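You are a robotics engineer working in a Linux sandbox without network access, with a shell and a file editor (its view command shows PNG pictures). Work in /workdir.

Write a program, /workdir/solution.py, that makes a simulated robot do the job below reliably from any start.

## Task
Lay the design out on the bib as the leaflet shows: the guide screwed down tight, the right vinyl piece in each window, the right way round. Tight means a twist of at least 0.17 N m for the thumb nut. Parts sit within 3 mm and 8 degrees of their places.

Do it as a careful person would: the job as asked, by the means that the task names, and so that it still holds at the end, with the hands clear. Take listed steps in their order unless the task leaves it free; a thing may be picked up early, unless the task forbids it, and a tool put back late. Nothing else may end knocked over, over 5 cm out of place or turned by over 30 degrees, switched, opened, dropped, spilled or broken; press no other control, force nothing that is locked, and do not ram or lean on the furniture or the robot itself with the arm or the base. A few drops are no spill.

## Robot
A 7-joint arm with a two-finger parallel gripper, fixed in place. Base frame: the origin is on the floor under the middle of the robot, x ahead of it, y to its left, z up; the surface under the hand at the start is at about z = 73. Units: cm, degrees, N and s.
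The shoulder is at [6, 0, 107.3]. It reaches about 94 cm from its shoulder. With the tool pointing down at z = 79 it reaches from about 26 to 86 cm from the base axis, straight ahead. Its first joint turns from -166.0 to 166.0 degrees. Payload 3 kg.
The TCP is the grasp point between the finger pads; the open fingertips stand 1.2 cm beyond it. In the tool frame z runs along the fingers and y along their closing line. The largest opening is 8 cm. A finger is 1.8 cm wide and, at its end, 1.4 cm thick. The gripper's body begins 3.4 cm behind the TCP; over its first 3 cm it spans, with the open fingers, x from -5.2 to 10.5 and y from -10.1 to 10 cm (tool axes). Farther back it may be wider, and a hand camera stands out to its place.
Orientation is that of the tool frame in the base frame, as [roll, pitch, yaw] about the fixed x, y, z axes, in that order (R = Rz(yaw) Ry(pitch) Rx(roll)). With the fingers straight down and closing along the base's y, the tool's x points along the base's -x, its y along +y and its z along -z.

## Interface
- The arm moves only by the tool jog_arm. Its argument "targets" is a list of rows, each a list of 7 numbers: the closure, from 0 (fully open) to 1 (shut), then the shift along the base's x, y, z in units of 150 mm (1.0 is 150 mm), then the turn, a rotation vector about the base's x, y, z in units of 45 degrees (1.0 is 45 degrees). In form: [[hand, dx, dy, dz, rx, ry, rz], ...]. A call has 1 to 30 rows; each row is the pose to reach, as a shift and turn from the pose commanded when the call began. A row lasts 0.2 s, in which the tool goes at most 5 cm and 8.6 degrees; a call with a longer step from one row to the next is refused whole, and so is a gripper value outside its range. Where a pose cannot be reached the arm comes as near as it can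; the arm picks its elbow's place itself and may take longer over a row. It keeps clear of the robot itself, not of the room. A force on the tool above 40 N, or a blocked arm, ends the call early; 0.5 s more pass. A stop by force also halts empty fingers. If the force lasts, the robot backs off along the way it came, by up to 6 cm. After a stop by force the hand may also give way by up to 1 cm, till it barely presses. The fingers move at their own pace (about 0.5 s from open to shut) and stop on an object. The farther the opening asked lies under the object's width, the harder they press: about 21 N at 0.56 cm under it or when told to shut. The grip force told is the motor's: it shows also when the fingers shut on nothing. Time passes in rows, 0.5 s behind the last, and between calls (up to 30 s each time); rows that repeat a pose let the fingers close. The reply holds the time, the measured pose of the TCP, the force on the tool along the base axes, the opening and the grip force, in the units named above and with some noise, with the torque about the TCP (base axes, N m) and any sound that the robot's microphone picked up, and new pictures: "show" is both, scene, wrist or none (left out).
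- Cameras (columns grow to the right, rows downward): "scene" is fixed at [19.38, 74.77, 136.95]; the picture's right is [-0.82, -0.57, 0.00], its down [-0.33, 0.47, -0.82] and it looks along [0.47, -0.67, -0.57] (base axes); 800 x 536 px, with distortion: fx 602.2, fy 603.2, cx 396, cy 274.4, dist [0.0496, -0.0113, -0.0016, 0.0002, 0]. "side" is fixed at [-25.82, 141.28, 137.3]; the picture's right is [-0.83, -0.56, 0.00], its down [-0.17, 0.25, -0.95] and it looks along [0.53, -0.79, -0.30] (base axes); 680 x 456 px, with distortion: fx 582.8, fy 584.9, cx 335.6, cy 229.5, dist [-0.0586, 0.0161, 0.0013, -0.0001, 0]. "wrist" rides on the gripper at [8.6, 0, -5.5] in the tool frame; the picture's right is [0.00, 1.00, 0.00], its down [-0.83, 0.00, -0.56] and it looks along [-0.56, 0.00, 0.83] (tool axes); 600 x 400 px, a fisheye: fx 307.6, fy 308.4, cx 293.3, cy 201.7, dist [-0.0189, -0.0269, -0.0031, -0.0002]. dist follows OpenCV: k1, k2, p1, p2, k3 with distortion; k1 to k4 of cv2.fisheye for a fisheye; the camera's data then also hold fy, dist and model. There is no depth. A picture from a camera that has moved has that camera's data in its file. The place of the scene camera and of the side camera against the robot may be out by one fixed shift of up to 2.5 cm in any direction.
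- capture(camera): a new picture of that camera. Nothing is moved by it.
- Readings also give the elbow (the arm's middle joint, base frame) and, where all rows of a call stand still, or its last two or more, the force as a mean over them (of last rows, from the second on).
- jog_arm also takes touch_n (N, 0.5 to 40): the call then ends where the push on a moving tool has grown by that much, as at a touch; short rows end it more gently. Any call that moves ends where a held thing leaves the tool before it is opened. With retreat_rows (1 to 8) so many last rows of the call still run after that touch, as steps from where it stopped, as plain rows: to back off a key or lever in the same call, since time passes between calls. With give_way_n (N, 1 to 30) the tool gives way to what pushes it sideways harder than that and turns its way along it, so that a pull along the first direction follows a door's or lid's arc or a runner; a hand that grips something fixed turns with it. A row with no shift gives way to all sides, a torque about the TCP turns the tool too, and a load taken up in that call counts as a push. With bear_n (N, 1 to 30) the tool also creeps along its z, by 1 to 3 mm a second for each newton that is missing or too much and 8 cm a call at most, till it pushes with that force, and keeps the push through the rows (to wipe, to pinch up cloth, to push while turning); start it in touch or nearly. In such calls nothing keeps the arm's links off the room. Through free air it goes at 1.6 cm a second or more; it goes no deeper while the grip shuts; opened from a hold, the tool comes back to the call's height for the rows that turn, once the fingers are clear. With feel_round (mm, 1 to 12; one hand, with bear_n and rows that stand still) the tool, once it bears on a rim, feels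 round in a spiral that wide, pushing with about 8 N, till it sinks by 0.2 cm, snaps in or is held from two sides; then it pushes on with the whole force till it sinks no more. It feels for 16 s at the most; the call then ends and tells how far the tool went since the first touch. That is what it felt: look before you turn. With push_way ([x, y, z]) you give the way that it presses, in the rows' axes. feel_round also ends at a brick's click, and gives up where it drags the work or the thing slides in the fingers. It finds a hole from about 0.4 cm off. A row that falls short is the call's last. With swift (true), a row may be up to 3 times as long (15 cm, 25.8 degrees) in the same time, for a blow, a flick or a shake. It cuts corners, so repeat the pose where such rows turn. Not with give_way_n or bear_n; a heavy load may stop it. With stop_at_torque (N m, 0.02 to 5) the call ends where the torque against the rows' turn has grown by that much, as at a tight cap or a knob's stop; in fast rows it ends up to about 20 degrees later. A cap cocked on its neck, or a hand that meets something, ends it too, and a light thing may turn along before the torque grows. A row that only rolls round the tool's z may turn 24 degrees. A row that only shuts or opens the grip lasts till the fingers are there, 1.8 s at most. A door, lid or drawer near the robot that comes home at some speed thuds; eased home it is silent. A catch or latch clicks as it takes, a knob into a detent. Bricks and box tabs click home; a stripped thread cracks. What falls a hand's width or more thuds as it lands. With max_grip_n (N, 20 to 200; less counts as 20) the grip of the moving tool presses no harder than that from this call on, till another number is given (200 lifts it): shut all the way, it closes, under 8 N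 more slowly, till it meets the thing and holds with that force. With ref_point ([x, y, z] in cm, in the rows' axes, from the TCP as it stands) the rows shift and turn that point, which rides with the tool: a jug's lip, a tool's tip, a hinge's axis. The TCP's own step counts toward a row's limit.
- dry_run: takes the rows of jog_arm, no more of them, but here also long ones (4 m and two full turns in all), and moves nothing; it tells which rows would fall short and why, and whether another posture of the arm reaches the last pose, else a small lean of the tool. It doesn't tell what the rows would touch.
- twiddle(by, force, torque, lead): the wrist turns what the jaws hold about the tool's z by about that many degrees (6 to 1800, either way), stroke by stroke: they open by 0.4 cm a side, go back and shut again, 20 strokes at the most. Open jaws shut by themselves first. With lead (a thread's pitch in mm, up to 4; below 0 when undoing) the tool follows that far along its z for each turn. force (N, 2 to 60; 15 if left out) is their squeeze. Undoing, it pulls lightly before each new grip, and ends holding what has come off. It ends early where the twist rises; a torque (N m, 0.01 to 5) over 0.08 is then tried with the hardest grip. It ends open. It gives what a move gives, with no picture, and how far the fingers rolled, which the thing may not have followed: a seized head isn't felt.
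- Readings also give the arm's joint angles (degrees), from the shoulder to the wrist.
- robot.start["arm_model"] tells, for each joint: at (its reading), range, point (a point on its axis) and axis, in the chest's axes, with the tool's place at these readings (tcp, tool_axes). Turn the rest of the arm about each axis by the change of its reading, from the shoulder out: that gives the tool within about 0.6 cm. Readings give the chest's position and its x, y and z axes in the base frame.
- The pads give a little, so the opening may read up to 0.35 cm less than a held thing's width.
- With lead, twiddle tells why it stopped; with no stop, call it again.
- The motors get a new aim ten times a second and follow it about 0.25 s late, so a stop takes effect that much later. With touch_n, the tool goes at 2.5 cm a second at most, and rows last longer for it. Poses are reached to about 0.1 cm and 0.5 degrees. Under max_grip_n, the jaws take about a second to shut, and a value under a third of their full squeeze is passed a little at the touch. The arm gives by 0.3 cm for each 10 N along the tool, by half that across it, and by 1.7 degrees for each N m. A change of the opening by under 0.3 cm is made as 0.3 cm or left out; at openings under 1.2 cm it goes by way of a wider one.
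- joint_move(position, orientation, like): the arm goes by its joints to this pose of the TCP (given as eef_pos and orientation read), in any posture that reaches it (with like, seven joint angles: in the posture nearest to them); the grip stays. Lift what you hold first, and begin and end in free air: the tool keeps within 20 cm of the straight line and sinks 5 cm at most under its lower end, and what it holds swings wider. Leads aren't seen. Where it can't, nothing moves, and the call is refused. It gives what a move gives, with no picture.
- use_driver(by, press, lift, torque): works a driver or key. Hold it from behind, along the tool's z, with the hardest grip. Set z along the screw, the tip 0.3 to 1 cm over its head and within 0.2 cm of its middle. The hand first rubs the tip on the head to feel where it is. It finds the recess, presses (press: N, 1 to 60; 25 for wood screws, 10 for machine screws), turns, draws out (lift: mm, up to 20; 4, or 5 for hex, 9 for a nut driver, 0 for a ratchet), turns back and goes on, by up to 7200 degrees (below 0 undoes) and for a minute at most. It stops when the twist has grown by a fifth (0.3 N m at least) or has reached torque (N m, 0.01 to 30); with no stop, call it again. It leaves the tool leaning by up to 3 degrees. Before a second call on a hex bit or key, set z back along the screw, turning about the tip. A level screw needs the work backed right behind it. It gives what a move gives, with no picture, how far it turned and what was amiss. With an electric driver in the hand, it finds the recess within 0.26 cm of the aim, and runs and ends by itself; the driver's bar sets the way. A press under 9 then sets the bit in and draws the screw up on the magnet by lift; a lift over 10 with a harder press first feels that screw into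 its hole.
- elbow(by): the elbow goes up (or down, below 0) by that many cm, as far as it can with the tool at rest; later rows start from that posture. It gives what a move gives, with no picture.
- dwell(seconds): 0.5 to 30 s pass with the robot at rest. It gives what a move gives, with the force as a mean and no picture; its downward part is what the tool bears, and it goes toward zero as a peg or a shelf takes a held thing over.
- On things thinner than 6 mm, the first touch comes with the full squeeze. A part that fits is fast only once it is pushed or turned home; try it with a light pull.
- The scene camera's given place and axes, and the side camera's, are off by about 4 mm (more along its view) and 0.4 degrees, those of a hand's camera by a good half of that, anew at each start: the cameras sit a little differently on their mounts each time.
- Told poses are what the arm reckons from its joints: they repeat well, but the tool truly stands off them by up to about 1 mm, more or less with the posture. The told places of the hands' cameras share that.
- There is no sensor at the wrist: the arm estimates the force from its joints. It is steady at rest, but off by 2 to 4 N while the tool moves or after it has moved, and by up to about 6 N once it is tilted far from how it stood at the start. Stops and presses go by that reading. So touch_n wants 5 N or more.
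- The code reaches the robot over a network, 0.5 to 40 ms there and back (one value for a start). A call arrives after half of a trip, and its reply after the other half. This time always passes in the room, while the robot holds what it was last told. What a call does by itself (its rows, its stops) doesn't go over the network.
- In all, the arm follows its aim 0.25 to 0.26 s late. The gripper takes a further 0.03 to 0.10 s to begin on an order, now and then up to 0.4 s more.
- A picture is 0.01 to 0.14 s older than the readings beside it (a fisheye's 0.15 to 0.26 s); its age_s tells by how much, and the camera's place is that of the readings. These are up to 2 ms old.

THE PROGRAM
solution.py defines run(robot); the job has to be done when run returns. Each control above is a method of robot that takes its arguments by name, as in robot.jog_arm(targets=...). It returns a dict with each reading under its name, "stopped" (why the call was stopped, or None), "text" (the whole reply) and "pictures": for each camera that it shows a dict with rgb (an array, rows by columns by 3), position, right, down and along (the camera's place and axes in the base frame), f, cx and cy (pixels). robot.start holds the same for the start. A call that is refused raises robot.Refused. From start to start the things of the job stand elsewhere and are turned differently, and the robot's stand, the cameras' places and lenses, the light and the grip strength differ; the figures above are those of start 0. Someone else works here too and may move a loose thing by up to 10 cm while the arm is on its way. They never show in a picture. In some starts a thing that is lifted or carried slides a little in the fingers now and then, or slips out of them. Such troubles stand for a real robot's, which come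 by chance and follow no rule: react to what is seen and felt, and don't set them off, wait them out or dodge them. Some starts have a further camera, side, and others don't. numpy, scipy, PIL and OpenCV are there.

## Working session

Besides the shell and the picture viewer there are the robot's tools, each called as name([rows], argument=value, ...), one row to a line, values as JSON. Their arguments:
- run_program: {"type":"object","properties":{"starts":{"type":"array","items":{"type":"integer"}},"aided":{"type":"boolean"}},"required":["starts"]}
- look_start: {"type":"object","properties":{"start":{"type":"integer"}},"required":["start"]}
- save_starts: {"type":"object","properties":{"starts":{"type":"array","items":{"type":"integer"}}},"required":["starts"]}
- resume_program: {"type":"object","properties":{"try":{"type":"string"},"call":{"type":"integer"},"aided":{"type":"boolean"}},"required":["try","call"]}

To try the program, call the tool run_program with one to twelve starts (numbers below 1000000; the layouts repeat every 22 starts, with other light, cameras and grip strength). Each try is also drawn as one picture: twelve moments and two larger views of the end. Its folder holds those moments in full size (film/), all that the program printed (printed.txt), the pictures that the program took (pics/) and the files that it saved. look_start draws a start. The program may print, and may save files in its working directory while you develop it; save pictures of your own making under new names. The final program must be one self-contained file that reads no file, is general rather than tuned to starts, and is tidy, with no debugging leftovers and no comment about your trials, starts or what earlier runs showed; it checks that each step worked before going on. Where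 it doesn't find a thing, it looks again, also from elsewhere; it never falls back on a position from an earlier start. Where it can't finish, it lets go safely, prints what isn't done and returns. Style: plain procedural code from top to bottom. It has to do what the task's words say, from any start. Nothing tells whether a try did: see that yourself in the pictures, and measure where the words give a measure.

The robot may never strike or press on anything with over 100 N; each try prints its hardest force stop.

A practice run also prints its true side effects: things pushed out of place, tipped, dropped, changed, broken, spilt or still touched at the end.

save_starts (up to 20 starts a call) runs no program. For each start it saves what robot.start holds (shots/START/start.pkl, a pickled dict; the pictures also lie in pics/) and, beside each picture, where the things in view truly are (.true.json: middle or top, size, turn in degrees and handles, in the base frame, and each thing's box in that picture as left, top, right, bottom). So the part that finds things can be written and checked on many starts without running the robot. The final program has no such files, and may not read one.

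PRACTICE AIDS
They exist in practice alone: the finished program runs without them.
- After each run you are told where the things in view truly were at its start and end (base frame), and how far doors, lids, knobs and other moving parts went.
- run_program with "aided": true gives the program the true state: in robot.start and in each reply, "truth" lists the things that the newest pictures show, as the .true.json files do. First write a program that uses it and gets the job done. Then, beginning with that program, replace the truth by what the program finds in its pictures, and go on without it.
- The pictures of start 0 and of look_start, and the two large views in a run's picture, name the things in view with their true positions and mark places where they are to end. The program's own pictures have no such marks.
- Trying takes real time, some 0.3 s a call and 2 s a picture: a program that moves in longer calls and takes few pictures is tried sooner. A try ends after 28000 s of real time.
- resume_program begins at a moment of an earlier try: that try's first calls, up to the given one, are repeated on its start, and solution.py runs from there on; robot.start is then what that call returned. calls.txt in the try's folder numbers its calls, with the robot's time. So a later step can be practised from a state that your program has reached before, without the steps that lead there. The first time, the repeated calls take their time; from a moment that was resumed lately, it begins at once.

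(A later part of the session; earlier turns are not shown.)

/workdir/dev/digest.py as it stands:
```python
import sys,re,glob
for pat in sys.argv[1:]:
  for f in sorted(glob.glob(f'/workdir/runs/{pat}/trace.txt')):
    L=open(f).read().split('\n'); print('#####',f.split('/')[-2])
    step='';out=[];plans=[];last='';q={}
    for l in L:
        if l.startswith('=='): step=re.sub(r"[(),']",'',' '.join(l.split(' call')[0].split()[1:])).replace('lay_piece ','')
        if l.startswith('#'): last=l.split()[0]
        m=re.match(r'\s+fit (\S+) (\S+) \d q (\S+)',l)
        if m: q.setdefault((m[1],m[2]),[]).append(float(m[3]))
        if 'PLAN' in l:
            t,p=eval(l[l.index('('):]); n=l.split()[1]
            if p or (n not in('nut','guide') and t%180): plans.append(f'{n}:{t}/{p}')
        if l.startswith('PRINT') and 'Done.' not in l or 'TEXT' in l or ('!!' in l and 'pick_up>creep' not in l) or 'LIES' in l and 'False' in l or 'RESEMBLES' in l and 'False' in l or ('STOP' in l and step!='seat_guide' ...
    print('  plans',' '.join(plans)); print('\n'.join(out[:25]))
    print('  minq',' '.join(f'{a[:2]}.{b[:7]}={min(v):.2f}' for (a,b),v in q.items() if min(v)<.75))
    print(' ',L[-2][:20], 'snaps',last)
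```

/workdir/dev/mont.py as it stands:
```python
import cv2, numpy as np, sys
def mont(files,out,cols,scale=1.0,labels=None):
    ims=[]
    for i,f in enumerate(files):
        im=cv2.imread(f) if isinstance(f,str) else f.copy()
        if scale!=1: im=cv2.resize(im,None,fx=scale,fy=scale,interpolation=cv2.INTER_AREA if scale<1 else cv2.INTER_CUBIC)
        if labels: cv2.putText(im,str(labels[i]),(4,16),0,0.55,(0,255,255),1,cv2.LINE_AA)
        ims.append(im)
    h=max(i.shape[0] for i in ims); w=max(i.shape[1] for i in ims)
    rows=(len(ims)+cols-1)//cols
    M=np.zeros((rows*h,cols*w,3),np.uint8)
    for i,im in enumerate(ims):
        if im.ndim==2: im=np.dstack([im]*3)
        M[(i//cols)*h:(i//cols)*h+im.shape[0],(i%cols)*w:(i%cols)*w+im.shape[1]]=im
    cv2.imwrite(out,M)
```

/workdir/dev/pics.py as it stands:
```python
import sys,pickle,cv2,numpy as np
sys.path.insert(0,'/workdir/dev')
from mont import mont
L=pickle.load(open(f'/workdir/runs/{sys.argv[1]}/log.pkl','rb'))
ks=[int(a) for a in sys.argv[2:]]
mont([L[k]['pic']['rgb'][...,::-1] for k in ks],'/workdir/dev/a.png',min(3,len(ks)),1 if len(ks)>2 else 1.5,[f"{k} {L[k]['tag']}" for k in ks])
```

View /workdir/dev/a.png

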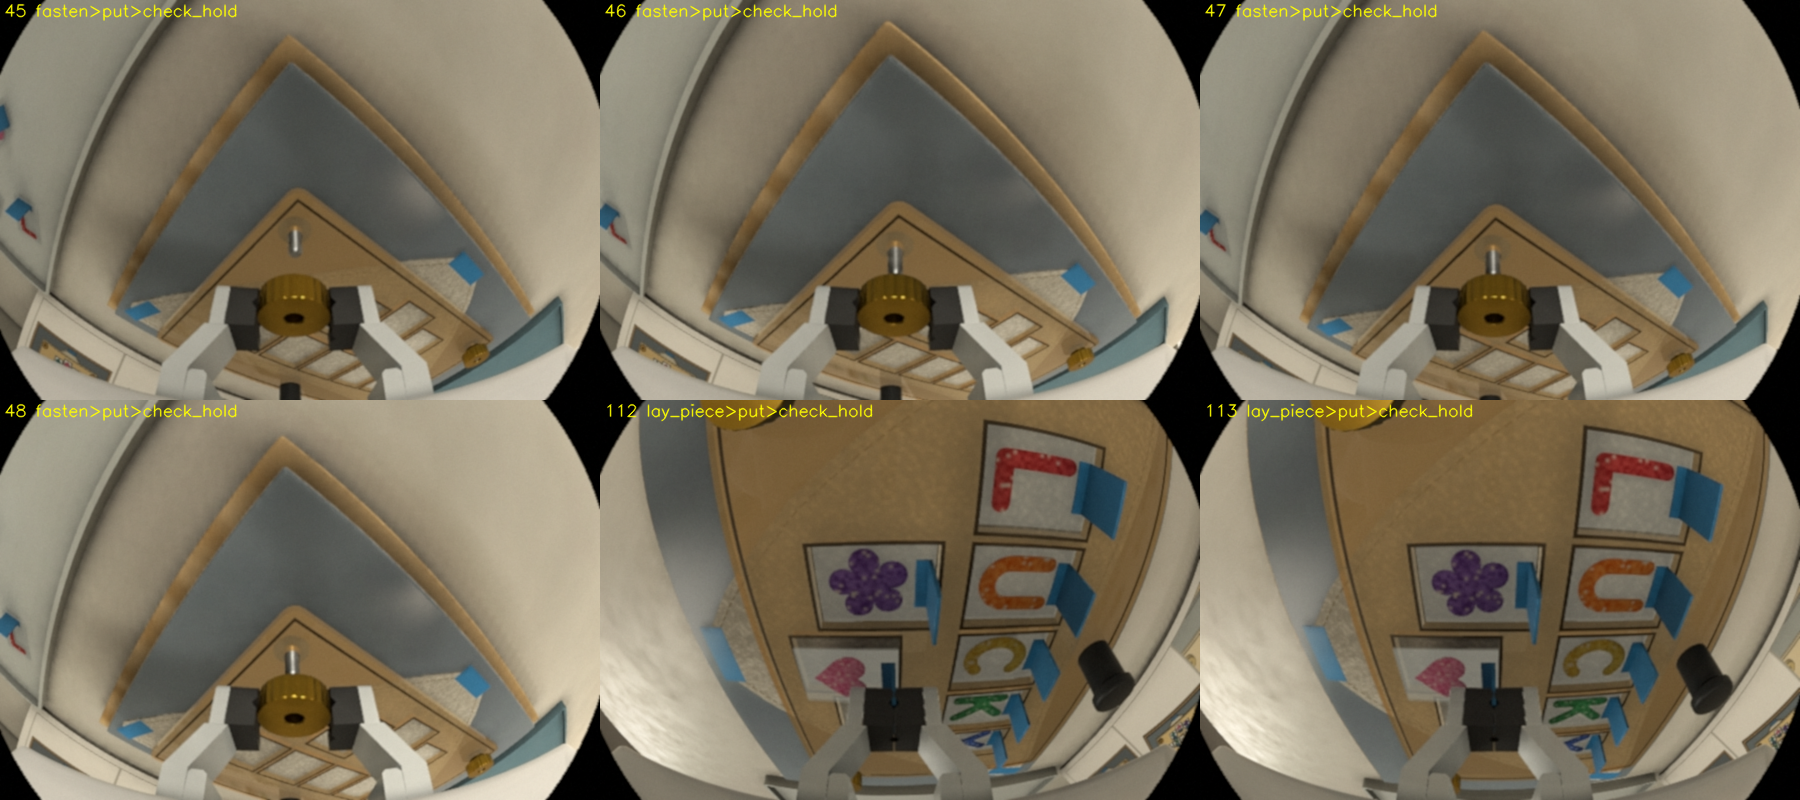

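run_program(starts=[110,111,114,115,116,117,118,122,123,128], aided=true)

```text
start 110: the program ran to its end; ended at 1377 s after 568 calls; force stops 0; side effects: none; picture: runs/033_start110/film.png
truly, at the start (base frame, cm): pressing jig middle [67.9, 3.4, 75.0], turned -91.0 degrees; vinyl letter middle [61.5, -17.6, 74.5], turned 168.0 degrees; vinyl letter middle [42.0, -12.1, 74.0], turned -134.0 degrees; vinyl heart motif middle [70.6, -19.9, 74.5], turned -15.0 degrees; vinyl letter middle [82.1, -22.9, 74.5], turned 95.0 degrees; vinyl letter middle [81.6, -35.6, 74.5], turned 39.0 degrees; vinyl diamond motif middle [75.2, -28.4, 74.5], turned 53.0 degrees; vinyl letter middle [82.6, -29.6, 74.5], turned 63.0 degrees; vinyl flower motif middle [67.0, -27.1, 74.5], turned -177.0 degrees; placement guide middle [69.3, 40.9, 75.0], turned -179.0 degrees; thumb nut middle [58.1, 28.6, 74.2], turned 43.0 degrees; thumb nut middle [81.7, 28.6, 74.2], turned -94.0 degrees; guide tray middle [69.4, 37.8, 73.6], turned -89.0 degrees
truly, at the end (base frame, cm): pressing jig middle [67.8, 3.4, 75.0], turned -91.0 degrees; vinyl letter middle [70.9, -0.2, 76.4], turned -92.0 degrees; vinyl letter middle [71.2, 6.9, 76.4], turned -91.0 degrees; vinyl heart motif middle [64.8, 3.5, 76.4], turned -92.0 degrees; vinyl letter middle [70.9, -3.9, 76.4], turned -92.0 degrees; vinyl letter middle [71.2, 10.5, 76.4], turned -91.0 degrees; vinyl diamond motif middle [65.9, -0.2, 76.4], turned -91.0 degrees; vinyl letter middle [71.1, 3.4, 76.4], turned -92.0 degrees; vinyl flower motif middle [66.1, 7.0, 76.4], turned -91.0 degrees; placement guide middle [69.2, 3.4, 76.9], turned -91.0 degrees; thumb nut middle [63.1, -6.7, 76.5], turned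 15.0 degrees; thumb nut middle [63.6, 13.7, 76.5], turned -56.0 degrees; vinyl star motif middle [59.2, -27.9, 74.5], turned -98.0 degrees; transfer tray middle [70.0, -27.9, 73.6], turned -90.0 degrees
Mishap: the L does not go down into its place.
Done.

start 111: the program ran to its end; ended at 1251 s after 502 calls; force stops 0; side effects: none; picture: runs/033_start111/film.png
truly, at the start (base frame, cm): pressing jig middle [70.9, 9.8, 75.0], turned -87.0 degrees; vinyl letter middle [42.1, -11.8, 74.0], turned -77.0 degrees; vinyl letter middle [49.7, -10.4, 74.0], turned -177.0 degrees; vinyl heart motif middle [67.4, -13.6, 74.5], turned 103.0 degrees; vinyl letter middle [75.7, -13.4, 74.5], turned 13.0 degrees; vinyl letter middle [75.2, -33.1, 74.5], turned -45.0 degrees; vinyl diamond motif middle [83.2, -29.7, 74.5], turned -148.0 degrees; vinyl letter middle [72.0, -21.5, 74.5], turned 155.0 degrees; vinyl flower motif middle [78.2, -19.9, 74.5], turned 47.0 degrees; placement guide middle [69.7, 46.4, 75.0], turned 178.0 degrees; thumb nut middle [61.0, 32.8, 74.2], turned 138.0 degrees; thumb nut middle [74.2, 33.9, 74.2], turned 88.0 degrees; vinyl star motif middle [59.2, -23.0, 74.5], turned -98.0 degrees; transfer tray middle [70.0, -23.0, 73.6], turned -90.0 degrees; vinyl ring motif middle [66.4, -30.2, 74.5], turned -85.0 degrees
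truly, at the end (base frame, cm): pressing jig middle [70.8, 9.8, 75.0], turned -87.0 degrees; vinyl letter middle [74.2, 6.3, 76.4], turned -87.0 degrees; vinyl letter middle [73.8, 13.6, 76.4], turned -87.0 degrees; vinyl heart motif middle [67.8, 9.6, 76.4], turned -87.0 degrees; vinyl letter middle [74.4, 2.7, 76.4], turned -86.0 degrees; vinyl letter middle [73.6, 17.1, 76.4], turned -86.0 degrees; vinyl diamond motif middle [69.2, 6.1, 76.4], turned -87.0 degrees; vinyl letter middle [73.9, 10.0, 76.4], turned -87.0 degrees; vinyl flower motif middle [68.8, 13.2, 76.4], turned -87.0 degrees; placement guide middle [72.2, 9.9, 76.9], turned -87.0 degrees; thumb nut middle [66.9, -0.6, 76.5], turned 82.0 degrees; thumb nut middle [65.7, 19.7, 76.5], turned 80.0 degrees; vinyl star motif middle [59.2, -23.0, 74.5], turned -98.0 degrees
Done.

start 114: the program ran to its end; ended at 1349 s after 525 calls; force stops 0; side effects: none; picture: runs/033_start114/film.png
truly, at the start (base frame, cm): pressing jig middle [64.4, 17.9, 75.0], turned -7.0 degrees; vinyl letter middle [59.1, -3.7, 74.5], turned -40.0 degrees; vinyl letter middle [58.8, -18.8, 74.5], turned -153.0 degrees; vinyl heart motif middle [67.7, -7.2, 74.5], turned -77.0 degrees; vinyl letter middle [66.4, -13.0, 74.5], turned -94.0 degrees; vinyl letter middle [81.5, -16.1, 74.5], turned -36.0 degrees; vinyl diamond motif middle [79.3, -22.0, 74.5], turned -9.0 degrees; vinyl letter middle [73.0, -23.8, 74.5], turned -95.0 degrees; vinyl flower motif middle [79.8, -4.3, 74.5], turned 176.0 degrees; placement guide middle [70.0, 55.1, 75.0], turned -180.0 degrees; thumb nut middle [62.4, 42.0, 74.2], turned -122.0 degrees; thumb nut middle [75.0, 42.8, 74.2], turned 90.0 degrees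; vinyl star motif middle [59.2, -13.0, 74.5], turned -98.0 degrees; transfer tray middle [70.0, -13.0, 73.6], turned -90.0 degrees; vinyl ring motif middle [66.4, -20.2, 74.5], turned -85.0 degrees
truly, at the end (base frame, cm): pressing jig middle [64.3, 17.9, 75.0], turned -7.0 degrees; vinyl letter middle [68.2, 20.7, 76.4], turned -7.0 degrees; vinyl letter middle [61.1, 21.6, 76.4], turned -7.0 degrees; vinyl heart motif middle [63.9, 15.0, 76.4], turned -7.0 degrees; vinyl letter middle [71.8, 20.2, 76.4], turned -8.0 degrees; vinyl letter middle [57.6, 22.0, 76.4], turned -7.0 degrees; vinyl diamond motif middle [67.6, 15.7, 76.4], turned -7.0 degrees; vinyl letter middle [64.6, 21.1, 76.4], turned -7.0 degrees; vinyl flower motif middle [60.4, 16.6, 76.4], turned -7.0 degrees; placement guide middle [64.4, 19.3, 76.9], turned -7.0 degrees; thumb nut middle [73.9, 12.2, 76.5], turned -150.0 degrees; thumb nut middle [53.6, 14.7, 76.5], turned 84.0 degrees; vinyl star motif middle [59.2, -13.0, 74.5], turned -98.0 degrees
Mishap: the nut is no longer where it was.
Done.

start 115: the program ran to its end; ended at 1388 s after 561 calls; force stops 0; side effects: none; picture: runs/033_start115/film.png
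truly, at the start (base frame, cm): pressing jig middle [62.5, 0.4, 75.0], turned -160.0 degrees; vinyl letter middle [41.0, -34.7, 74.0], turned -83.0 degrees; vinyl letter middle [51.5, -34.6, 74.0], turned 100.0 degrees; vinyl heart motif middle [66.4, -25.8, 74.5], turned -80.0 degrees; vinyl letter middle [82.4, -37.8, 74.5], turned 46.0 degrees; vinyl letter middle [75.0, -23.0, 74.5], turned 166.0 degrees; vinyl diamond motif middle [69.9, -34.9, 74.5], turned -28.0 degrees; vinyl letter middle [77.0, -40.6, 74.5], turned -5.0 degrees; vinyl flower motif middle [83.3, -25.8, 74.5], turned 77.0 degrees; placement guide middle [71.2, 39.6, 75.0], turned 179.0 degrees; thumb nut middle [60.5, 29.1, 74.2], turned -92.0 degrees; thumb nut middle [80.0, 27.9, 74.2], turned -28.0 degrees; vinyl star motif middle [59.2, -33.0, 74.5], turned -98.0 degrees; vinyl ring motif middle [66.4, -40.2, 74.5], turned -85.0 degrees; transfer tray middle [70.0, -33.0, 73.6], turned -90.0 degrees
truly, at the end (base frame, cm): pressing jig middle [62.4, 0.3, 75.0], turned -160.0 degrees; vinyl letter middle [60.1, -3.9, 76.4], turned -160.0 degrees; vinyl letter middle [66.9, -1.4, 76.4], turned -160.0 degrees; vinyl heart motif middle [61.4, 3.2, 76.4], turned -160.0 degrees; vinyl letter middle [56.8, -5.1, 76.4], turned -160.0 degrees; vinyl letter middle [70.3, -0.2, 76.4], turned -160.0 degrees; vinyl diamond motif middle [58.4, 0.8, 76.4], turned -160.0 degrees; vinyl letter middle [63.5, -2.7, 76.4], turned -160.0 degrees; vinyl flower motif middle [65.2, 3.2, 76.4], turned -160.0 degrees; placement guide middle [62.9, -1.0, 76.9], turned -160.0 degrees; thumb nut middle [51.3, 1.1, 76.5], turned -120.0 degrees; thumb nut middle [70.5, 8.0, 76.5], turned -88.0 degrees; vinyl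 star motif middle [59.2, -33.0, 74.5], turned -98.0 degrees
Mishap: the nut is no longer where it was.
Done.

start 116: the program ran to its end; ended at 1432 s after 571 calls; force stops 0; side effects: none; picture: runs/033_start116/film.png
truly, at the start (base frame, cm): pressing jig middle [64.3, 10.9, 75.0], turned -3.0 degrees; vinyl letter middle [54.6, -6.3, 74.0], turned -79.0 degrees; vinyl letter middle [42.9, -8.9, 74.0], turned -83.0 degrees; vinyl heart motif middle [63.6, -15.3, 74.5], turned 175.0 degrees; vinyl letter middle [66.4, -23.0, 74.5], turned -94.0 degrees; vinyl letter middle [80.9, -14.5, 74.5], turned 72.0 degrees; vinyl diamond motif middle [78.3, -21.7, 74.5], turned -124.0 degrees; vinyl letter middle [72.9, -29.6, 74.5], turned 148.0 degrees; vinyl flower motif middle [79.3, -28.2, 74.5], turned 7.0 degrees; placement guide middle [68.4, 44.2, 75.0], turned -180.0 degrees; thumb nut middle [63.5, 31.9, 74.2], turned 90.0 degrees; thumb nut middle [79.8, 31.6, 74.2], turned 108.0 degrees; vinyl star motif middle [59.2, -23.0, 74.5], turned -98.0 degrees; vinyl ring motif middle [66.4, -30.2, 74.5], turned -85.0 degrees
truly, at the end (base frame, cm): pressing jig middle [64.2, 10.9, 75.0], turned -3.0 degrees; vinyl letter middle [68.0, 14.0, 76.4], turned -3.0 degrees; vinyl letter middle [60.8, 14.3, 76.4], turned -2.0 degrees; vinyl heart motif middle [64.1, 8.0, 76.4], turned -3.0 degrees; vinyl letter middle [71.6, 13.7, 76.4], turned -2.0 degrees; vinyl letter middle [57.2, 14.5, 76.4], turned -2.0 degrees; vinyl diamond motif middle [67.8, 8.9, 76.4], turned -3.0 degrees; vinyl letter middle [64.4, 14.2, 76.4], turned -3.0 degrees; vinyl flower motif middle [60.6, 9.3, 76.4], turned -3.0 degrees; placement guide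 middle [64.3, 12.3, 76.9], turned -3.0 degrees; thumb nut middle [53.8, 6.9, 76.5], turned 76.0 degrees; thumb nut middle [74.2, 5.9, 76.5], turned 126.0 degrees; guide tray middle [68.5, 41.1, 73.6], turned -90.0 degrees; vinyl star motif middle [59.2, -23.0, 74.5], turned -98.0 degrees
Mishap: the L does not seem to lie in its window.
Done.

start 117: the program ran to its end; ended at 1280 s after 506 calls; force stops 0; side effects: none; picture: runs/033_start117/film.png
truly, at the start (base frame, cm): pressing jig middle [60.5, 7.0, 75.0], turned -162.0 degrees; vinyl letter middle [60.5, -30.7, 74.5], turned 44.0 degrees; vinyl letter middle [45.9, -21.6, 74.0], turned 126.0 degrees; vinyl heart motif middle [66.2, -18.0, 74.5], turned -113.0 degrees; vinyl letter middle [66.4, -23.0, 74.5], turned -94.0 degrees; vinyl letter middle [81.9, -23.2, 74.5], turned -102.0 degrees; vinyl diamond motif middle [83.1, -14.7, 74.5], turned 56.0 degrees; vinyl letter middle [80.9, -28.9, 74.5], turned 175.0 degrees; vinyl flower motif middle [72.6, -26.4, 74.5], turned 25.0 degrees; placement guide middle [68.2, 46.8, 75.0], turned 177.0 degrees; thumb nut middle [64.1, 26.9, 73.7], turned 81.0 degrees; thumb nut middle [80.8, 34.9, 74.2], turned 45.0 degrees; vinyl star motif middle [59.2, -23.0, 74.5], turned -98.0 degrees; vinyl ring motif middle [66.4, -30.2, 74.5], turned -85.0 degrees
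truly, at the end (base frame, cm): pressing jig middle [60.4, 7.0, 75.0], turned -162.0 degrees; vinyl letter middle [58.0, 2.8, 76.4], turned -162.0 degrees; vinyl letter middle [64.9, 5.1, 76.4], turned -162.0 degrees; vinyl heart motif middle [59.4, 9.9, 76.4], turned -162.0 degrees; vinyl letter middle [54.6, 1.7, 76.4], turned -162.0 degrees; vinyl letter middle [68.3, 6.3, 76.4], turned -161.0 degrees; vinyl diamond motif middle [56.5, 7.6, 76.4], turned -161.0 degrees; vinyl letter middle [61.5, 4.0, 76.4], turned -162.0 degrees; vinyl flower motif middle [63.3, 9.9, 76.4], turned -162.0 degrees; placement guide middle [60.9, 5.7, 76.9], turned -162.0 degrees; thumb nut middle [68.7, 14.5, 76.5], turned 79.0 degrees; thumb nut middle [49.3, 8.1, 76.5], turned 75.0 degrees; vinyl star motif middle [59.2, -23.0, 74.5], turned -98.0 degrees; transfer tray middle [70.0, -23.0, 73.6], turned -90.0 degrees
Done.

start 118: the program ran to its end; ended at 1281 s after 510 calls; force stops 0; side effects: none; picture: runs/033_start118/film.png
truly, at the start (base frame, cm): pressing jig middle [66.9, 11.2, 75.0], turned -91.0 degrees; vinyl letter middle [37.6, -18.6, 74.0], turned -51.0 degrees; vinyl letter middle [47.5, -7.1, 74.0], turned 84.0 degrees; vinyl heart motif middle [81.4, -15.2, 74.5], turned -100.0 degrees; vinyl letter middle [76.0, -32.8, 74.5], turned -25.0 degrees; vinyl letter middle [63.9, -14.7, 74.5], turned 173.0 degrees; vinyl diamond motif middle [77.3, -26.3, 74.5], turned 42.0 degrees; vinyl letter middle [83.2, -31.8, 74.5], turned -66.0 degrees; vinyl flower motif middle [78.7, -20.6, 74.5], turned 90.0 degrees; placement guide middle [69.3, 47.4, 75.0], turned 176.0 degrees; thumb nut middle [63.5, 35.5, 74.2], turned 86.0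 degrees; thumb nut middle [72.3, 34.3, 74.2], turned -66.0 degrees; guide tray middle [69.1, 44.3, 73.6], turned -94.0 degrees
truly, at the end (base frame, cm): pressing jig middle [66.7, 11.2, 75.0], turned -91.0 degrees; vinyl letter middle [69.8, 7.6, 76.4], turned -91.0 degrees; vinyl letter middle [69.9, 14.9, 76.4], turned -91.0 degrees; vinyl heart motif middle [63.7, 11.2, 76.4], turned -91.0 degrees; vinyl letter middle [69.8, 4.0, 76.4], turned -91.0 degrees; vinyl letter middle [69.9, 18.5, 76.4], turned -90.0 degrees; vinyl diamond motif middle [64.9, 7.7, 76.4], turned -90.0 degrees; vinyl letter middle [69.9, 11.3, 76.4], turned -90.0 degrees; vinyl flower motif middle [64.9, 14.9, 76.4], turned -90.0 degrees; placement guide middle [68.1, 11.3, 76.9], turned -91.0 degrees; thumb nut middle [62.1, 1.1, 76.5], turned 58.0 degrees; thumb nut middle [62.3, 21.5, 76.5], turned -86.0 degrees; vinyl star motif middle [59.2, -23.0, 74.5], turned -98.0 degrees
Done.

start 122: the program ran to its end; ended at 1404 s after 558 calls; force stops 0; side effects: none; picture: runs/033_start122/film.png
truly, at the start (base frame, cm): pressing jig middle [61.8, 0.2, 75.0], turned -172.0 degrees; vinyl letter middle [49.3, -33.4, 74.0], turned -114.0 degrees; vinyl letter middle [57.4, -26.4, 74.5], turned -73.0 degrees; vinyl heart motif middle [67.6, -26.8, 74.5], turned -95.0 degrees; vinyl letter middle [64.9, -35.2, 74.5], turned 4.0 degrees; vinyl letter middle [79.0, -31.7, 74.5], turned 46.0 degrees; vinyl diamond motif middle [80.4, -25.4, 74.5], turned 79.0 degrees; vinyl letter middle [72.7, -41.9, 74.5], turned 52.0 degrees; vinyl flower motif middle [80.6, -39.5, 74.5], turned -111.0 degrees; placement guide middle [70.0, 35.1, 75.0], turned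 -180.0 degrees; thumb nut middle [68.0, 23.5, 74.2], turned 117.0 degrees; thumb nut middle [81.4, 22.3, 74.2], turned 28.0 degrees; vinyl star motif middle [59.2, -33.0, 74.5], turned -98.0 degrees; transfer tray middle [70.0, -33.0, 73.6], turned -90.0 degrees; vinyl ring motif middle [66.4, -40.2, 74.5], turned -85.0 degrees
truly, at the end (base frame, cm): pressing jig middle [61.7, 0.3, 75.0], turned -172.0 degrees; vinyl letter middle [58.6, -3.3, 76.4], turned -173.0 degrees; vinyl letter middle [65.8, -2.4, 76.4], turned -173.0 degrees; vinyl heart motif middle [67.6, -26.8, 74.5], turned -94.0 degrees; vinyl letter middle [55.0, -3.7, 76.4], turned -172.0 degrees; vinyl letter middle [69.3, -1.9, 76.4], turned -173.0 degrees; vinyl diamond motif middle [80.4, -25.4, 74.5], turned 79.0 degrees; vinyl letter middle [62.2, -2.9, 76.4], turned -173.0 degrees; vinyl flower motif middle [80.6, -39.5, 74.5], turned -111.0 degrees; placement guide middle [62.0, -1.1, 76.9], turned -173.0 degrees; thumb nut middle [71.2, 6.1, 76.5], turned 118.0 degrees; thumb nut middle [51.0, 3.4, 76.5], turned 78.0 degrees; vinyl star motif middle [59.2, -33.0, 74.5], turned -98.0 degrees; vinyl ring motif middle [66.4, -40.2, 74.5], turned -85.0 degrees; transfer tray middle [70.0, -33.0, 73.6], turned -90.0 degrees
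Mishap: the guide is no longer where it was.
Mishap: the fingers met something beside the guide.
Mishap: the fingers met something beside the guide.
Mishap: the fingers met something beside the guide.
Mishap: the fingers met something beside the guide.
Mishap: the flower is out of reach.
Mishap: the flower is out of reach.
Mishap: the flower is out of reach.
Mishap: the flower is out of reach.
Mishap: the flower is out of reach.
Mishap: the flower is out of reach.
Mishap: the flower is out of reach.
Mishap: the flower is out of reach.
Stopped, as it went wrong eight times. Not done: the flower, the heart, the diamond, the last look

start 123: the program ran to its end; ended at 1303 s after 507 calls; force stops 0; side effects: none; picture: runs/033_start123/film.png
truly, at the start (base frame, cm): pressing jig middle [65.9, 5.5, 75.0], turned 171.0 degrees; vinyl letter middle [43.3, -27.4, 74.0], turned -140.0 degrees; vinyl letter middle [57.8, -37.4, 74.5], turned -116.0 degrees; vinyl heart motif middle [67.7, -29.4, 74.5], turned 172.0 degrees; vinyl letter middle [82.3, -30.7, 74.5], turned -9.0 degrees; vinyl letter middle [64.6, -20.5, 74.5], turned 156.0 degrees; vinyl diamond motif middle [73.3, -23.3, 74.5], turned -83.0 degrees; vinyl letter middle [75.3, -36.3, 74.5], turned 35.0 degrees; vinyl flower motif middle [80.5, -22.8, 74.5], turned 26.0 degrees; placement guide middle [71.3, 42.8, 75.0], turned 179.0 degrees; thumb nut middle [66.0, 30.6, 74.2], turned 89.0 degrees; thumb nut middle [81.7, 31.3, 74.2], turned -117.0 degrees; vinyl star motif middle [59.2, -28.0, 74.5], turned -98.0 degrees; vinyl ring motif middle [66.4, -35.2, 74.5], turned -85.0 degrees; transfer tray middle [70.0, -28.0, 73.6], turned -90.0 degrees
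truly, at the end (base frame, cm): pressing jig middle [65.8, 5.6, 75.0], turned 171.0 degrees; vinyl letter middle [61.8, 3.0, 76.4], turned 171.0 degrees; vinyl letter middle [68.9, 1.9, 76.4], turned 171.0 degrees; vinyl heart motif middle [66.2, 8.6, 76.4], turned 171.0 degrees; vinyl letter middle [58.1, 3.5, 76.4], turned 171.0 degrees; vinyl letter middle [72.5, 1.3, 76.4], turned 172.0 degrees; vinyl diamond motif middle [62.4, 7.9, 76.4], turned 171.0 degrees; vinyl letter middle [65.3, 2.4, 76.4], turned 171.0 degrees; vinyl flower motif middle [69.6, 6.8, 76.4], turned 172.0 degrees; placement guide middle [65.6, 4.2, 76.9], turned 171.0 degrees; thumb nut middle [56.4, 11.6, 76.5], turned 79.0 degrees; thumb nut middle [76.5, 8.5, 76.5], turned -91.0 degrees; vinyl star motif middle [59.2, -28.0, 74.5], turned -98.0 degrees
Mishap: the U is no longer where it was.
Done.

start 128: the program ran to its end; ended at 1276 s after 511 calls; force stops 0; side effects: none; picture: runs/033_start128/film.png
truly, at the start (base frame, cm): pressing jig middle [59.4, -2.4, 75.0], turned -179.0 degrees; vinyl letter middle [59.7, -27.2, 74.5], turned 23.0 degrees; vinyl letter middle [48.9, -27.9, 74.0], turned 9.0 degrees; vinyl heart motif middle [69.8, -28.1, 74.5], turned 147.0 degrees; vinyl letter middle [83.4, -40.3, 74.5], turned -19.0 degrees; vinyl letter middle [80.1, -26.8, 74.5], turned 152.0 degrees; vinyl diamond motif middle [73.7, -36.1, 74.5], turned 30.0 degrees; vinyl letter middle [73.5, -42.6, 74.5], turned 0.0 degrees; vinyl flower motif middle [65.7, -34.5, 74.5], turned 114.0 degrees; placement guide middle [69.2, 35.5, 75.0], turned 178.0 degrees; thumb nut middle [58.0, 22.5, 74.2], turned 126.0 degrees; thumb nut middle [82.9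, 23.7, 74.2], turned 126.0 degrees
truly, at the end (base frame, cm): pressing jig middle [59.4, -2.3, 75.0], turned -179.0 degrees; vinyl letter middle [55.8, -5.6, 76.4], turned -179.0 degrees; vinyl letter middle [62.9, -5.5, 76.4], turned -179.0 degrees; vinyl heart motif middle [59.2, 0.7, 76.4], turned -179.0 degrees; vinyl letter middle [52.2, -5.7, 76.4], turned -179.0 degrees; vinyl letter middle [66.6, -5.4, 76.4], turned -179.0 degrees; vinyl diamond motif middle [55.7, -0.6, 76.4], turned -179.0 degrees; vinyl letter middle [59.3, -5.6, 76.4], turned -179.0 degrees; vinyl flower motif middle [62.9, -0.5, 76.4], turned -179.0 degrees; placement guide middle [59.4, -3.8, 76.9], turned -179.0 degrees; thumb nut middle [69.5, 2.4, 76.5], turned 78.0 degrees; thumb nut middle [49.1, 1.9, 76.5], turned 171.0 degrees; vinyl star motif middle [59.2, -33.0, 74.5], turned -98.0 degrees; transfer tray middle [70.0, -33.0, 73.6], turned -90.0 degrees
Done.
```

```bash
cd /workdir && sed -i "s/or ('!!' in l and 'pick_up>creep' not in l) or/or ('!!' in l and 'creep>creep' not in l) or/; s/('STOP' in l and step!='seat_guide')/('STOP' in l and step!='seat_guide' and float(l.split(']')[0].split()[-1])>.15)/; s/l.strip()\[:170\]/l.strip()[:(60 if 'STOP' in l else 170)]/" dev/digest.py && python dev/digest.py '033_*'
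```

```text
##### 033_start110
  plans nut:10/9 L:180/-27 L:355/15 C:170/-15
  [calibrate  #7] !! call 28 calibrate>find>spot>look_at>travel>move None [-0.33 -0.57 -0.14] None w 8.0 [ 1.4 45. ]
  [calibrate  #7] TEXT ['out of reach, approached as far as the arm can: row 19 (row 19: the arm is stretched; short by 0.7 cm and 0.0 degrees)']
  [calibrate  #7] !! call 29 calibrate>find>spot>look_at>travel>move None [-0.31 -0.6  -0.09] None w 8.0 [ 1.4 45. ]
  [calibrate  #7] TEXT ['out of reach, approached as far as the arm can: row 1 (row 1: the arm is stretched; short by 0.6 cm and 0.0 degrees)']
  [calibrate  #7] !! call 30 calibrate>find>spot>look_at>travel>move None [-0.3  -0.61 -0.09] None w 8.0 [ 1.4 45. ]
  [calibrate  #7] TEXT ['out of reach, approached as far as the arm can: row 1 (row 1: the arm is stretched; short by 0.7 cm and 0.0 degrees)']
  [calibrate  #7] !! call 31 calibrate>find>spot>look_at>travel>move None [-0.37 -0.55 -0.09] None w 8.0 [ 1.4 45. ]
  [calibrate  #7] TEXT ['out of reach, approached as far as the arm can: row 1 (row 1: the arm is stretched; short by 0.7 cm and 0.0 degrees)']
  [calibrate  #7] !! call 32 calibrate>find>spot>look_at>travel>move None [-0.38 -0.54 -0.09] None w 8.0 [ 1.4 45. ]
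  [calibrate  #7] TEXT ['out of reach, approached as far as the arm can: row 1 (row 1: the arm is stretched; short by 0.7 cm and 0.0 degrees)']
  [calibrate  #7] !! call 33 calibrate>find>spot>look_at>travel>move None [-0.39 -0.47 -0.11] None w 8.0 [ 1.4 45. ]
  [calibrate  #7] TEXT ['out of reach, approached as far as the arm can: row 1 (row 1: the arm is stretched; short by 0.7 cm and 0.0 degrees)']
  [seat_guide  #21] creep DOWN STOP [0.04 0.02 0.73] [-0.   -0.   -0.16] None
  [fasten -10.2 -5.8 #31] creep DOWN STOP [-0.02 -0.01  0.4 ] [-0.18 -0.13 -0.05] [-4.
  [L #56] creep DOWN STOP [0.05 0.01 0.3 ] [ 0.31 -0.12  0.3 ] None
  [L #57] creep DOWN STOP [ 0.01 -0.04  0.36] [-0.17  0.2  -0.11] None
  [L #58] creep DOWN STOP [-0.01 -0.    0.73] [ 0.28 -0.09  0.26] None
  [L #59] creep DOWN STOP [ 0.02 -0.02  0.39] [0.22 0.28 0.24] None
  [L #62] creep DOWN STOP [-0.03 -0.14  0.45] [-0.46  0.54  0.04] None
  [L #62] PRINT Mishap: the L does not go down into its place.
  [L #62] !! call 277 let_go>travel>move None [-0.03  0.19 -0.08] [0.76, 1.07, 0.77] w 0.02 [-7.9 29.2]
  minq ji.seat_gu=0.63 nu.find_st=0.19 nu.check_h=0.16
  END clock 1377.2 mou snaps #136
##### 033_start111
  plans diamond:155/18
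  [calibrate  #7] !! call 27 calibrate>find>spot>look_at>travel>move None [-0.38 -0.71 -0.08] None w 8.0 [ 1.4 45. ]
  [calibrate  #7] TEXT ['out of reach, approached as far as the arm can: row 20 (row 20: the arm is stretched; short by 0.9 cm and 0.0 degrees)']
  [calibrate  #7] !! call 28 calibrate>find>spot>look_at>travel>move None [-0.37 -0.74 -0.05] None w 8.0 [ 1.4 45. ]
  [calibrate  #7] TEXT ['out of reach, approached as far as the arm can: row 1 (row 1: the arm is stretched; short by 0.8 cm and 0.0 degrees)']
  [calibrate  #7] !! call 29 calibrate>find>spot>look_at>travel>move None [-0.42 -0.64 -0.05] None w 8.0 [ 1.4 45. ]
  [calibrate  #7] TEXT ['out of reach, approached as far as the arm can: row 1 (row 1: the arm is stretched; short by 0.8 cm and 0.0 degrees)']
  [calibrate  #7] !! call 30 calibrate>find>spot>look_at>travel>move None [-0.41 -0.65 -0.06] None w 8.0 [ 1.4 45. ]
  [calibrate  #7] TEXT ['out of reach, approached as far as the arm can: row 1 (row 1: the arm is stretched; short by 0.7 cm and 0.0 degrees)']
  [calibrate  #7] !! call 31 calibrate>find>spot>look_at>travel>move None [-0.41 -0.65 -0.06] None w 8.0 [ 1.4 45. ]
  [calibrate  #7] TEXT ['out of reach, approached as far as the arm can: row 1 (row 1: the arm is stretched; short by 0.7 cm and 0.0 degrees)']
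  [calibrate  #7] !! call 32 calibrate>find>spot>look_at>travel>move None [-0.43 -0.56 -0.07] None w 8.0 [ 1.4 45. ]
  [calibrate  #7] TEXT ['out of reach, approached as far as the arm can: row 1 (row 1: the arm is stretched; short by 0.7 cm and 0.0 degrees)']
  [seat_guide  #21] creep DOWN STOP [ 0.01 -0.01  0.69] [ 0.29 -0.13 -0.05] None
  minq nu.find_st=0.17 nu.measure=0.73
  END clock 1251.4 mou snaps #124
##### 033_start114
  plans guide:0/-6 nut:50/9
  [calibrate  #7] !! call 28 calibrate>find>spot>look_at>travel>move None [-0.28 -0.77  0.04] None w 8.0 [ 1.4 45. ]
  [calibrate  #7] TEXT ['out of reach, approached as far as the arm can: row 21 (row 21: the arm is stretched; short by 0.8 cm and 0.0 degrees)']
  [calibrate  #7] !! call 29 calibrate>find>spot>look_at>travel>move None [-0.33 -0.59 -0.01] None w 8.0 [ 1.4 45. ]
  [calibrate  #7] TEXT ['out of reach, approached as far as the arm can: row 1 (row 1: the arm is stretched; short by 0.7 cm and 0.0 degrees)']
  [calibrate  #7] !! call 30 calibrate>find>spot>look_at>travel>move None [-0.39 -0.51 -0.03] None w 8.0 [ 1.4 45. ]
  [calibrate  #7] TEXT ['out of reach, approached as far as the arm can: row 1 (row 1: the arm is stretched; short by 0.7 cm and 0.0 degrees)']
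  [calibrate  #7] !! call 31 calibrate>find>spot>look_at>travel>move None [-0.43 -0.58 -0.04] None w 8.0 [ 1.4 45. ]
  [calibrate  #7] TEXT ['out of reach, approached as far as the arm can: row 1 (row 1: the arm is stretched; short by 0.7 cm and 0.0 degrees)']
  [calibrate  #7] !! call 32 calibrate>find>spot>look_at>travel>move None [-0.31 -0.63 -0.17] None w 8.0 [ 1.4 45. ]
  [calibrate  #7] TEXT ['out of reach, approached as far as the arm can: row 1 (row 1: the arm is stretched; short by 0.7 cm and 0.0 degrees)']
  [calibrate  #7] !! call 33 calibrate>find>spot>look_at>travel>move None [-0.39 -0.52 -0.05] None w 8.0 [ 1.4 45. ]
  [calibrate  #7] TEXT ['out of reach, approached as far as the arm can: row 1 (row 1: the arm is stretched; short by 0.6 cm and 0.0 degrees)']
  [seat_guide  #21] creep DOWN STOP [-0.02  0.05  0.67] [0.2  0.1  0.09] None
  [fasten 10.2 -5.8 #43] PRINT Mishap: the nut is no longer where it was.
  minq ji.seat_gu=0.67 ji.find_st=0.74 nu.find_st=0.18 nu.measure=0.05 pi.check_h=0.39
  END clock 1349.2 mou snaps #129
##### 033_start115
  plans nut:10/3 C:165/-9 Y:325/18 flower:165/-15
  [seat_guide  #21] creep DOWN STOP [0.01 0.02 0.71] [ 0.2   0.1  -0.22] None
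  [fasten -10.2 -5.8 #30] PRINT Mishap: the nut is no longer where it was.
  minq nu.find_st=0.17 nu.measure=0.02 pi.check_h=0.40
  END clock 1388.2 mou snaps #136
##### 033_start116
  plans nut:20/6
  [calibrate  #7] !! call 27 calibrate>find>spot>look_at>travel>move None [-0.32 -0.86  0.09] None w 8.0 [ 1.4 45.1]
  [calibrate  #7] TEXT ['out of reach, approached as far as the arm can: row 20 (row 20: the arm is stretched; short by 0.8 cm and 0.0 degrees)']
  [calibrate  #7] !! call 28 calibrate>find>spot>look_at>travel>move None [-0.35 -0.76 -0.04] None w 8.0 [ 1.4 45.1]
  [calibrate  #7] TEXT ['out of reach, approached as far as the arm can: row 1 (row 1: the arm is stretched; short by 0.9 cm and 0.0 degrees)']
  [calibrate  #7] !! call 29 calibrate>find>spot>look_at>travel>move None [-0.39 -0.67 -0.03] None w 8.0 [ 1.4 45.1]
  [calibrate  #7] TEXT ['out of reach, approached as far as the arm can: row 1 (row 1: the arm is stretched; short by 0.8 cm and 0.0 degrees)']
  [calibrate  #7] !! call 30 calibrate>find>spot>look_at>travel>move None [-0.39 -0.67 -0.03] None w 8.0 [ 1.4 45.1]
  [calibrate  #7] TEXT ['out of reach, approached as far as the arm can: row 1 (row 1: the arm is stretched; short by 0.8 cm and 0.0 degrees)']
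  [calibrate  #7] !! call 31 calibrate>find>spot>look_at>travel>move None [-0.44 -0.59 -0.12] None w 8.0 [ 1.4 45.1]
  [calibrate  #7] TEXT ['out of reach, approached as far as the arm can: row 1 (row 1: the arm is stretched; short by 0.8 cm and 0.0 degrees)']
  [calibrate  #7] !! call 32 calibrate>find>spot>look_at>travel>move None [-0.44 -0.59 -0.14] None w 8.0 [ 1.4 45.1]
  [calibrate  #7] TEXT ['out of reach, approached as far as the arm can: row 1 (row 1: the arm is stretched; short by 0.7 cm and 0.0 degrees)']
  [seat_guide  #21] creep DOWN STOP [0.08 0.03 0.71] [0.2  0.3  0.02] None
  [fasten 10.2 -5.8 #43] creep DOWN STOP [ 0.01 -0.07  0.36] [-0.03  0.09  0.25] None
  [L #56] creep DOWN STOP [0.   0.   0.43] [-0.   -0.38 -0.19] None
  [L #60] LIES L False
  [L #60] PRINT Mishap: the L does not seem to lie in its window.
  [L #62] LIES L False
  [L #68] creep DOWN STOP [-0.04  0.    0.35] [0.11 0.04 0.24] None
  [heart #123] creep DOWN STOP [0.1  0.02 0.33] [-0.09  0.08  0.07] None
  [heart #124] creep DOWN STOP [0.09 0.04 0.42] [-0.05 -0.06 -0.08] None
  [heart #125] creep DOWN STOP [-0.03  0.02  0.41] [ 0.01 -0.14 -0.1 ] None
  [diamond #135] creep DOWN STOP [ 0.09 -0.    0.32] [0.06 0.09 0.08] None
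  minq ji.seat_gu=0.64 ji.find_st=0.65 nu.find_st=0.14 nu.measure=0.73 nu.check_h=0.16 pi.check_h=0.44
  END clock 1432.0 mou snaps #141
##### 033_start117
  plans nut:10/12 L:200/-18 C:180/6 K:190/-3
  [calibrate  #7] !! call 27 calibrate>find>spot>look_at>travel>move None [-0.28 -0.76  0.  ] None w 8.02 [ 1.4 45. ]
  [calibrate  #7] TEXT ['out of reach, approached as far as the arm can: row 20 (row 20: the arm is stretched; short by 0.8 cm and 0.0 degrees)']
  [calibrate  #7] !! call 28 calibrate>find>spot>look_at>travel>move None [-0.33 -0.71 -0.06] None w 8.02 [ 1.4 45. ]
  [calibrate  #7] TEXT ['out of reach, approached as far as the arm can: row 1 (row 1: the arm is stretched; short by 0.7 cm and 0.0 degrees)']
  [calibrate  #7] !! call 29 calibrate>find>spot>look_at>travel>move None [-0.37 -0.62 -0.03] None w 8.02 [ 1.4 45. ]
  [calibrate  #7] TEXT ['out of reach, approached as far as the arm can: row 1 (row 1: the arm is stretched; short by 0.7 cm and 0.0 degrees)']
  [calibrate  #7] !! call 30 calibrate>find>spot>look_at>travel>move None [-0.4  -0.51 -0.16] None w 8.02 [ 1.4 45. ]
  [calibrate  #7] TEXT ['out of reach, approached as far as the arm can: row 1 (row 1: the arm is stretched; short by 0.7 cm and 0.0 degrees)']
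  [calibrate  #7] !! call 31 calibrate>find>spot>look_at>travel>move None [-0.34 -0.51 -0.01] None w 8.02 [ 1.4 45. ]
  [calibrate  #7] TEXT ['out of reach, approached as far as the arm can: row 1 (row 1: the arm is stretched; short by 0.6 cm and 0.0 degrees)']
  [calibrate  #7] !! call 32 calibrate>find>spot>look_at>travel>move None [-0.45 -0.55 -0.06] None w 8.02 [ 1.4 45. ]
  [calibrate  #7] TEXT ['out of reach, approached as far as the arm can: row 1 (row 1: the arm is stretched; short by 0.6 cm and 0.0 degrees)']
  [seat_guide  #21] creep DOWN STOP [0.07 0.02 0.65] [ 0.3  -0.02  0.11] None
  minq ji.seat_gu=0.62 nu.find_st=0.16
  END clock 1280.3 mou snaps #125
##### 033_start118
  plans C:180/-27
  [seat_guide  #21] creep DOWN STOP [0.03 0.08 0.65] [ 0.19 -0.11  0.21] None
  [fasten 10.2 -5.8 #46] creep DOWN STOP [0.02 0.04 0.48] [ 0.15 -0.3  -0.1 ] None
  minq ji.seat_gu=0.67 ji.find_st=0.74 nu.find_st=0.15 nu.measure=0.63 nu.pick_up=0.70 nu.check_h=0.20
  END clock 1280.8 mou snaps #125
##### 033_start122
  plans nut:350/3
  [calibrate  #15] PRINT Mishap: the guide is no longer where it was.
  [seat_guide  #29] creep DOWN STOP [0.01 0.09 1.67] [ 0.1  -0.1  -0.03] None
  [seat_guide  #29] PRINT Mishap: the fingers met something beside the guide.
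  [seat_guide  #34] creep DOWN STOP [0.01 0.03 1.66] [-0.2   0.1  -0.01] None
  [seat_guide  #34] PRINT Mishap: the fingers met something beside the guide.
  [seat_guide  #39] creep DOWN STOP [-0.01  0.06  1.62] [-0.1  -0.2  -0.14] None
  [seat_guide  #39] PRINT Mishap: the fingers met something beside the guide.
  [seat_guide  #44] creep DOWN STOP [ 0.03 -0.04  1.64] [-0.1   0.1   0.23] None
  [seat_guide  #44] PRINT Mishap: the fingers met something beside the guide.
  [seat_guide  #49] creep DOWN STOP [0.09 0.01 0.66] [ 0.3   0.3  -0.06] None
  [fasten 10.2 -5.8 #71] !! call 298 fasten>pick_up>move None [ 0.    0.03 -0.31] [0.05, 0.68, -0.63] w 2.35 [-1.8 72.6]
  [flower #125] PRINT Mishap: the flower is out of reach.
  [flower #126] PRINT Mishap: the flower is out of reach.
  [flower #127] PRINT Mishap: the flower is out of reach.
  [flower #128] PRINT Mishap: the flower is out of reach.
  [flower #129] PRINT Mishap: the flower is out of reach.
  [flower #130] PRINT Mishap: the flower is out of reach.
  [flower #131] PRINT Mishap: the flower is out of reach.
  [flower #132] PRINT Mishap: the flower is out of reach.
  [flower #132] PRINT Stopped, as it went wrong eight times. Not done: the flower, the heart, the diamond, the last look
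  minq gu.measure=0.49 ji.seat_gu=0.63 ji.find_st=0.73 nu.find_st=0.19 nu.check_h=0.18 pi.measure=0.74
  END clock 1404.4 mou snaps #132
##### 033_start123
  plans nut:10/12 Y:0/9
  [seat_guide  #21] creep DOWN STOP [-0.02  0.03  0.66] [0.   0.1  0.03] None
  [U #61] PRINT Mishap: the U is no longer where it was.
  minq ji.seat_gu=0.66 ji.find_st=0.74 nu.find_st=0.15 nu.check_h=0.18 pi.measure=0.02
  END clock 1302.9 mou snaps #126
##### 033_start128
  plans nut:0/6 C:0/3 Y:175/-27
  [seat_guide  #21] creep DOWN STOP [0.05 0.03 0.7 ] [-0.1   0.   -0.05] None
  [C #74] creep DOWN STOP [-0.03 -0.02  0.42] [0.01 0.05 0.15] None
  minq ji.seat_gu=0.61 nu.find_st=0.17 nu.check_h=0.31
  END clock 1276.0 mou snaps #125
```

```bash
cd /workdir && sed -n '/^#14 /,/^#31 /p' runs/033_start122/trace.txt | grep -v "calibrate>look_at\|TEXT" | cut -c1-170 | tail -28;  sed -n '/^#47 /,/^#51 /p' runs/033_start122/trace.txt | cut -c1-170; python dev/pics.py 033_start122 14 15 27 29 49 125
```

```text
  POSTURE joint_move [37.1, 11.8, -6.9, 124.2, 2.1, 44.0, -46.2]
     fit guide measure 1 q 0.99 [  70.04   34.74   74.55    0.11    0.01 -179.81] d [-0.36 -0.15  0.05] [-0.05  0.06  0.06]
     fit guide measure 1 q 0.99 [  69.96   34.65   74.47    0.16   -0.07 -179.92] d [-0.44 -0.24 -0.04] [-0.11  0.14 -0.06]
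     fit guide measure 1 q 0.99 [  70.41   35.21   74.55   -0.11    0.06 -179.84] d [0.02 0.32 0.05] [0.17 0.01 0.03]
     fit guide measure 1 q 0.99 [  70.61   35.21   74.37   -0.13    0.14 -179.9 ] d [ 0.21  0.32 -0.13] [ 0.18 -0.07 -0.04]
     fit guide measure 1 q 0.99 [  70.03   35.74   74.5    -0.17   -0.06 -179.94] d [-0.37  0.85 -0.  ] [ 0.23  0.13 -0.07]
  POSTURE joint_move [17.7, 12.0, 10.7, 124.1, -3.3, 44.2, -42.9]
     fit guide measure 1 q 0.99 [  69.82   35.61   74.55   -0.05   -0.11 -179.87] d [-0.58  0.73  0.04] [ 0.11  0.18 -0.01]
== seat_guide () call 88 clock 162.6
#25 call 93 seat_guide>find>spot>look_at [  62.29    0.13   89.72 -179.9   -10.   -179.5 ] w 8.01 q3 -20.9
     fit jig_o measure 1 q 0.98 [  61.73    0.23   73.09   -0.28    0.04 -172.35] d [-0.23 -0.12  0.09] [ 0.28 -0.   -0.34]
#26 call 96 seat_guide>look_at [ 61.98   1.41  87.88 180.    -9.9  -89.8 ] w 8.01 q3 -12.6
     fit jig_o seat_guide 2 q 0.93 [  61.74    0.22   73.08   -0.28    0.04 -172.37] d [ 0.01 -0.   -0.01] [-0.   -0.   -0.03]
#27 call 100 seat_guide>pick_up>find>spot>look_at [  71.47   35.21   89.25 -179.9   -10.   -151.3 ] w 8.01 q3 -9.7
     fit guide measure 1 q 0.99 [  69.98   35.17   73.92    0.01   -0.02 -179.95] d [-0.11 -0.01  0.22] [-0.01  0.02  0.05]
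  PLAN guide (180, 0)
#28 call 104 seat_guide>pick_up [  70.     28.39   81.11  179.9     0.1  -179.9 ] w 3.37 q3 -13.4
     fit guide measure 1 q 0.98 [  69.96   35.2    73.94    0.06   -0.06 -179.99] d [-0.03  0.03  0.01] [-0.04  0.05 -0.05]
     fit guide pick_up 2 q 0.98 [ 69.97  35.19  73.93   0.08  -0.01 179.99] d [-0.02  0.02  0.01] [-0.06 -0.01 -0.06]
#29 call 107 seat_guide>pick_up [  69.92   28.38   77.67  179.9     0.1  -179.9 ] w 3.37 q3 -13.9
     fit guide measure 1 q 0.96 [  69.97   35.18   73.94    0.03   -0.09 -179.98] d [ 0.   -0.02  0.01] [0.04 0.08 0.03]
     fit guide pick_up 2 q 0.97 [  69.96   35.19   73.94    0.04   -0.09 -179.97] d [-0. -0.  0.] [0.03 0.08 0.04]
  !! call 109 seat_guide>pick_up>creep>creep stopped in row 12: the force on the tool changed by as much  [0.01 0.09 1.67] None w 3.37 [-9.  68.9]
  creep DOWN STOP [0.01 0.09 1.67] [ 0.1  -0.1  -0.03] None
PRINT Mishap: the fingers met something beside the guide.
#30 call 114 seat_guide>find>spot>look_at [  61.54   -0.71   89.69 -179.8    -5.2  -119.8 ] w 8.01 q3 -16.2
     fit jig_o measure 1 q 0.96 [  61.74    0.21   73.1     0.2     0.02 -172.39] d [ 0.01 -0.02  0.1 ] [-0.2  -0.05 -0.39]
#31 call 117 seat_guide>look_at [  62.      1.32   87.81 -179.9   -10.1   -89.5 ] w 8.01 q3 -13.0
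#47 call 187 seat_guide>pick_up>find>spot>look_at [  71.11   35.53   88.65  179.6   -10.3  -151.2 ] w 7.96 q3 0.6
     fit guide measure 1 q 0.99 [  69.98   35.18   73.91    0.04   -0.12 -179.98] d [ 0.02 -0.03  0.21] [-0.04  0.12  0.02]
  PLAN guide (180, 0)
#48 call 191 seat_guide>pick_up [ 69.92  28.33  81.08 179.9    0.2  179.9 ] w 3.39 q3 -4.2
     fit guide measure 1 q 0.98 [ 69.98  35.18  73.94   0.06  -0.11 179.96] d [-0.01  0.    0.02] [-0.02 -0.01 -0.06]
     fit guide pick_up 2 q 0.98 [ 69.98  35.18  73.93   0.05  -0.13 179.98] d [-0.    0.    0.02] [-0.01  0.01 -0.04]
#49 call 194 seat_guide>pick_up [ 69.92  28.34  77.55 179.9    0.2  179.9 ] w 3.39 q3 -3.9
     fit guide measure 1 q 0.96 [ 69.97  35.19  73.93   0.06  -0.06 179.94] d [-0.01  0.02 -0.  ] [-0.01 -0.07 -0.04]
     fit guide pick_up 2 q 0.97 [ 69.97  35.19  73.93   0.06  -0.08 179.96] d [-0.01  0.01 -0.  ] [-0.01 -0.04 -0.03]
  !! call 196 seat_guide>pick_up>creep>creep stopped in row 18: the force on the tool changed by as much  [0.09 0.01 0.66] None w 3.37 [-9. 69.]
  creep DOWN STOP [0.09 0.01 0.66] [ 0.3   0.3  -0.06] None
#50 call 199 seat_guide>pick_up>check_hold [ 69.94  28.38  76.52 180.    -0.3  179.9 ] w 1.8 q3 -3.7
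     fit guide check_hold 1 q 0.91 [  0.02   6.8    1.17 179.97  -0.12  -0.31] d [ 0.   -0.   -0.01] [-0.03  0.18 -0.25]
#51 call 202 seat_guide>check_hold [  62.67   -7.84   83.94 -179.7     0.   -172.6 ] w 1.8 q3 -7.2
```

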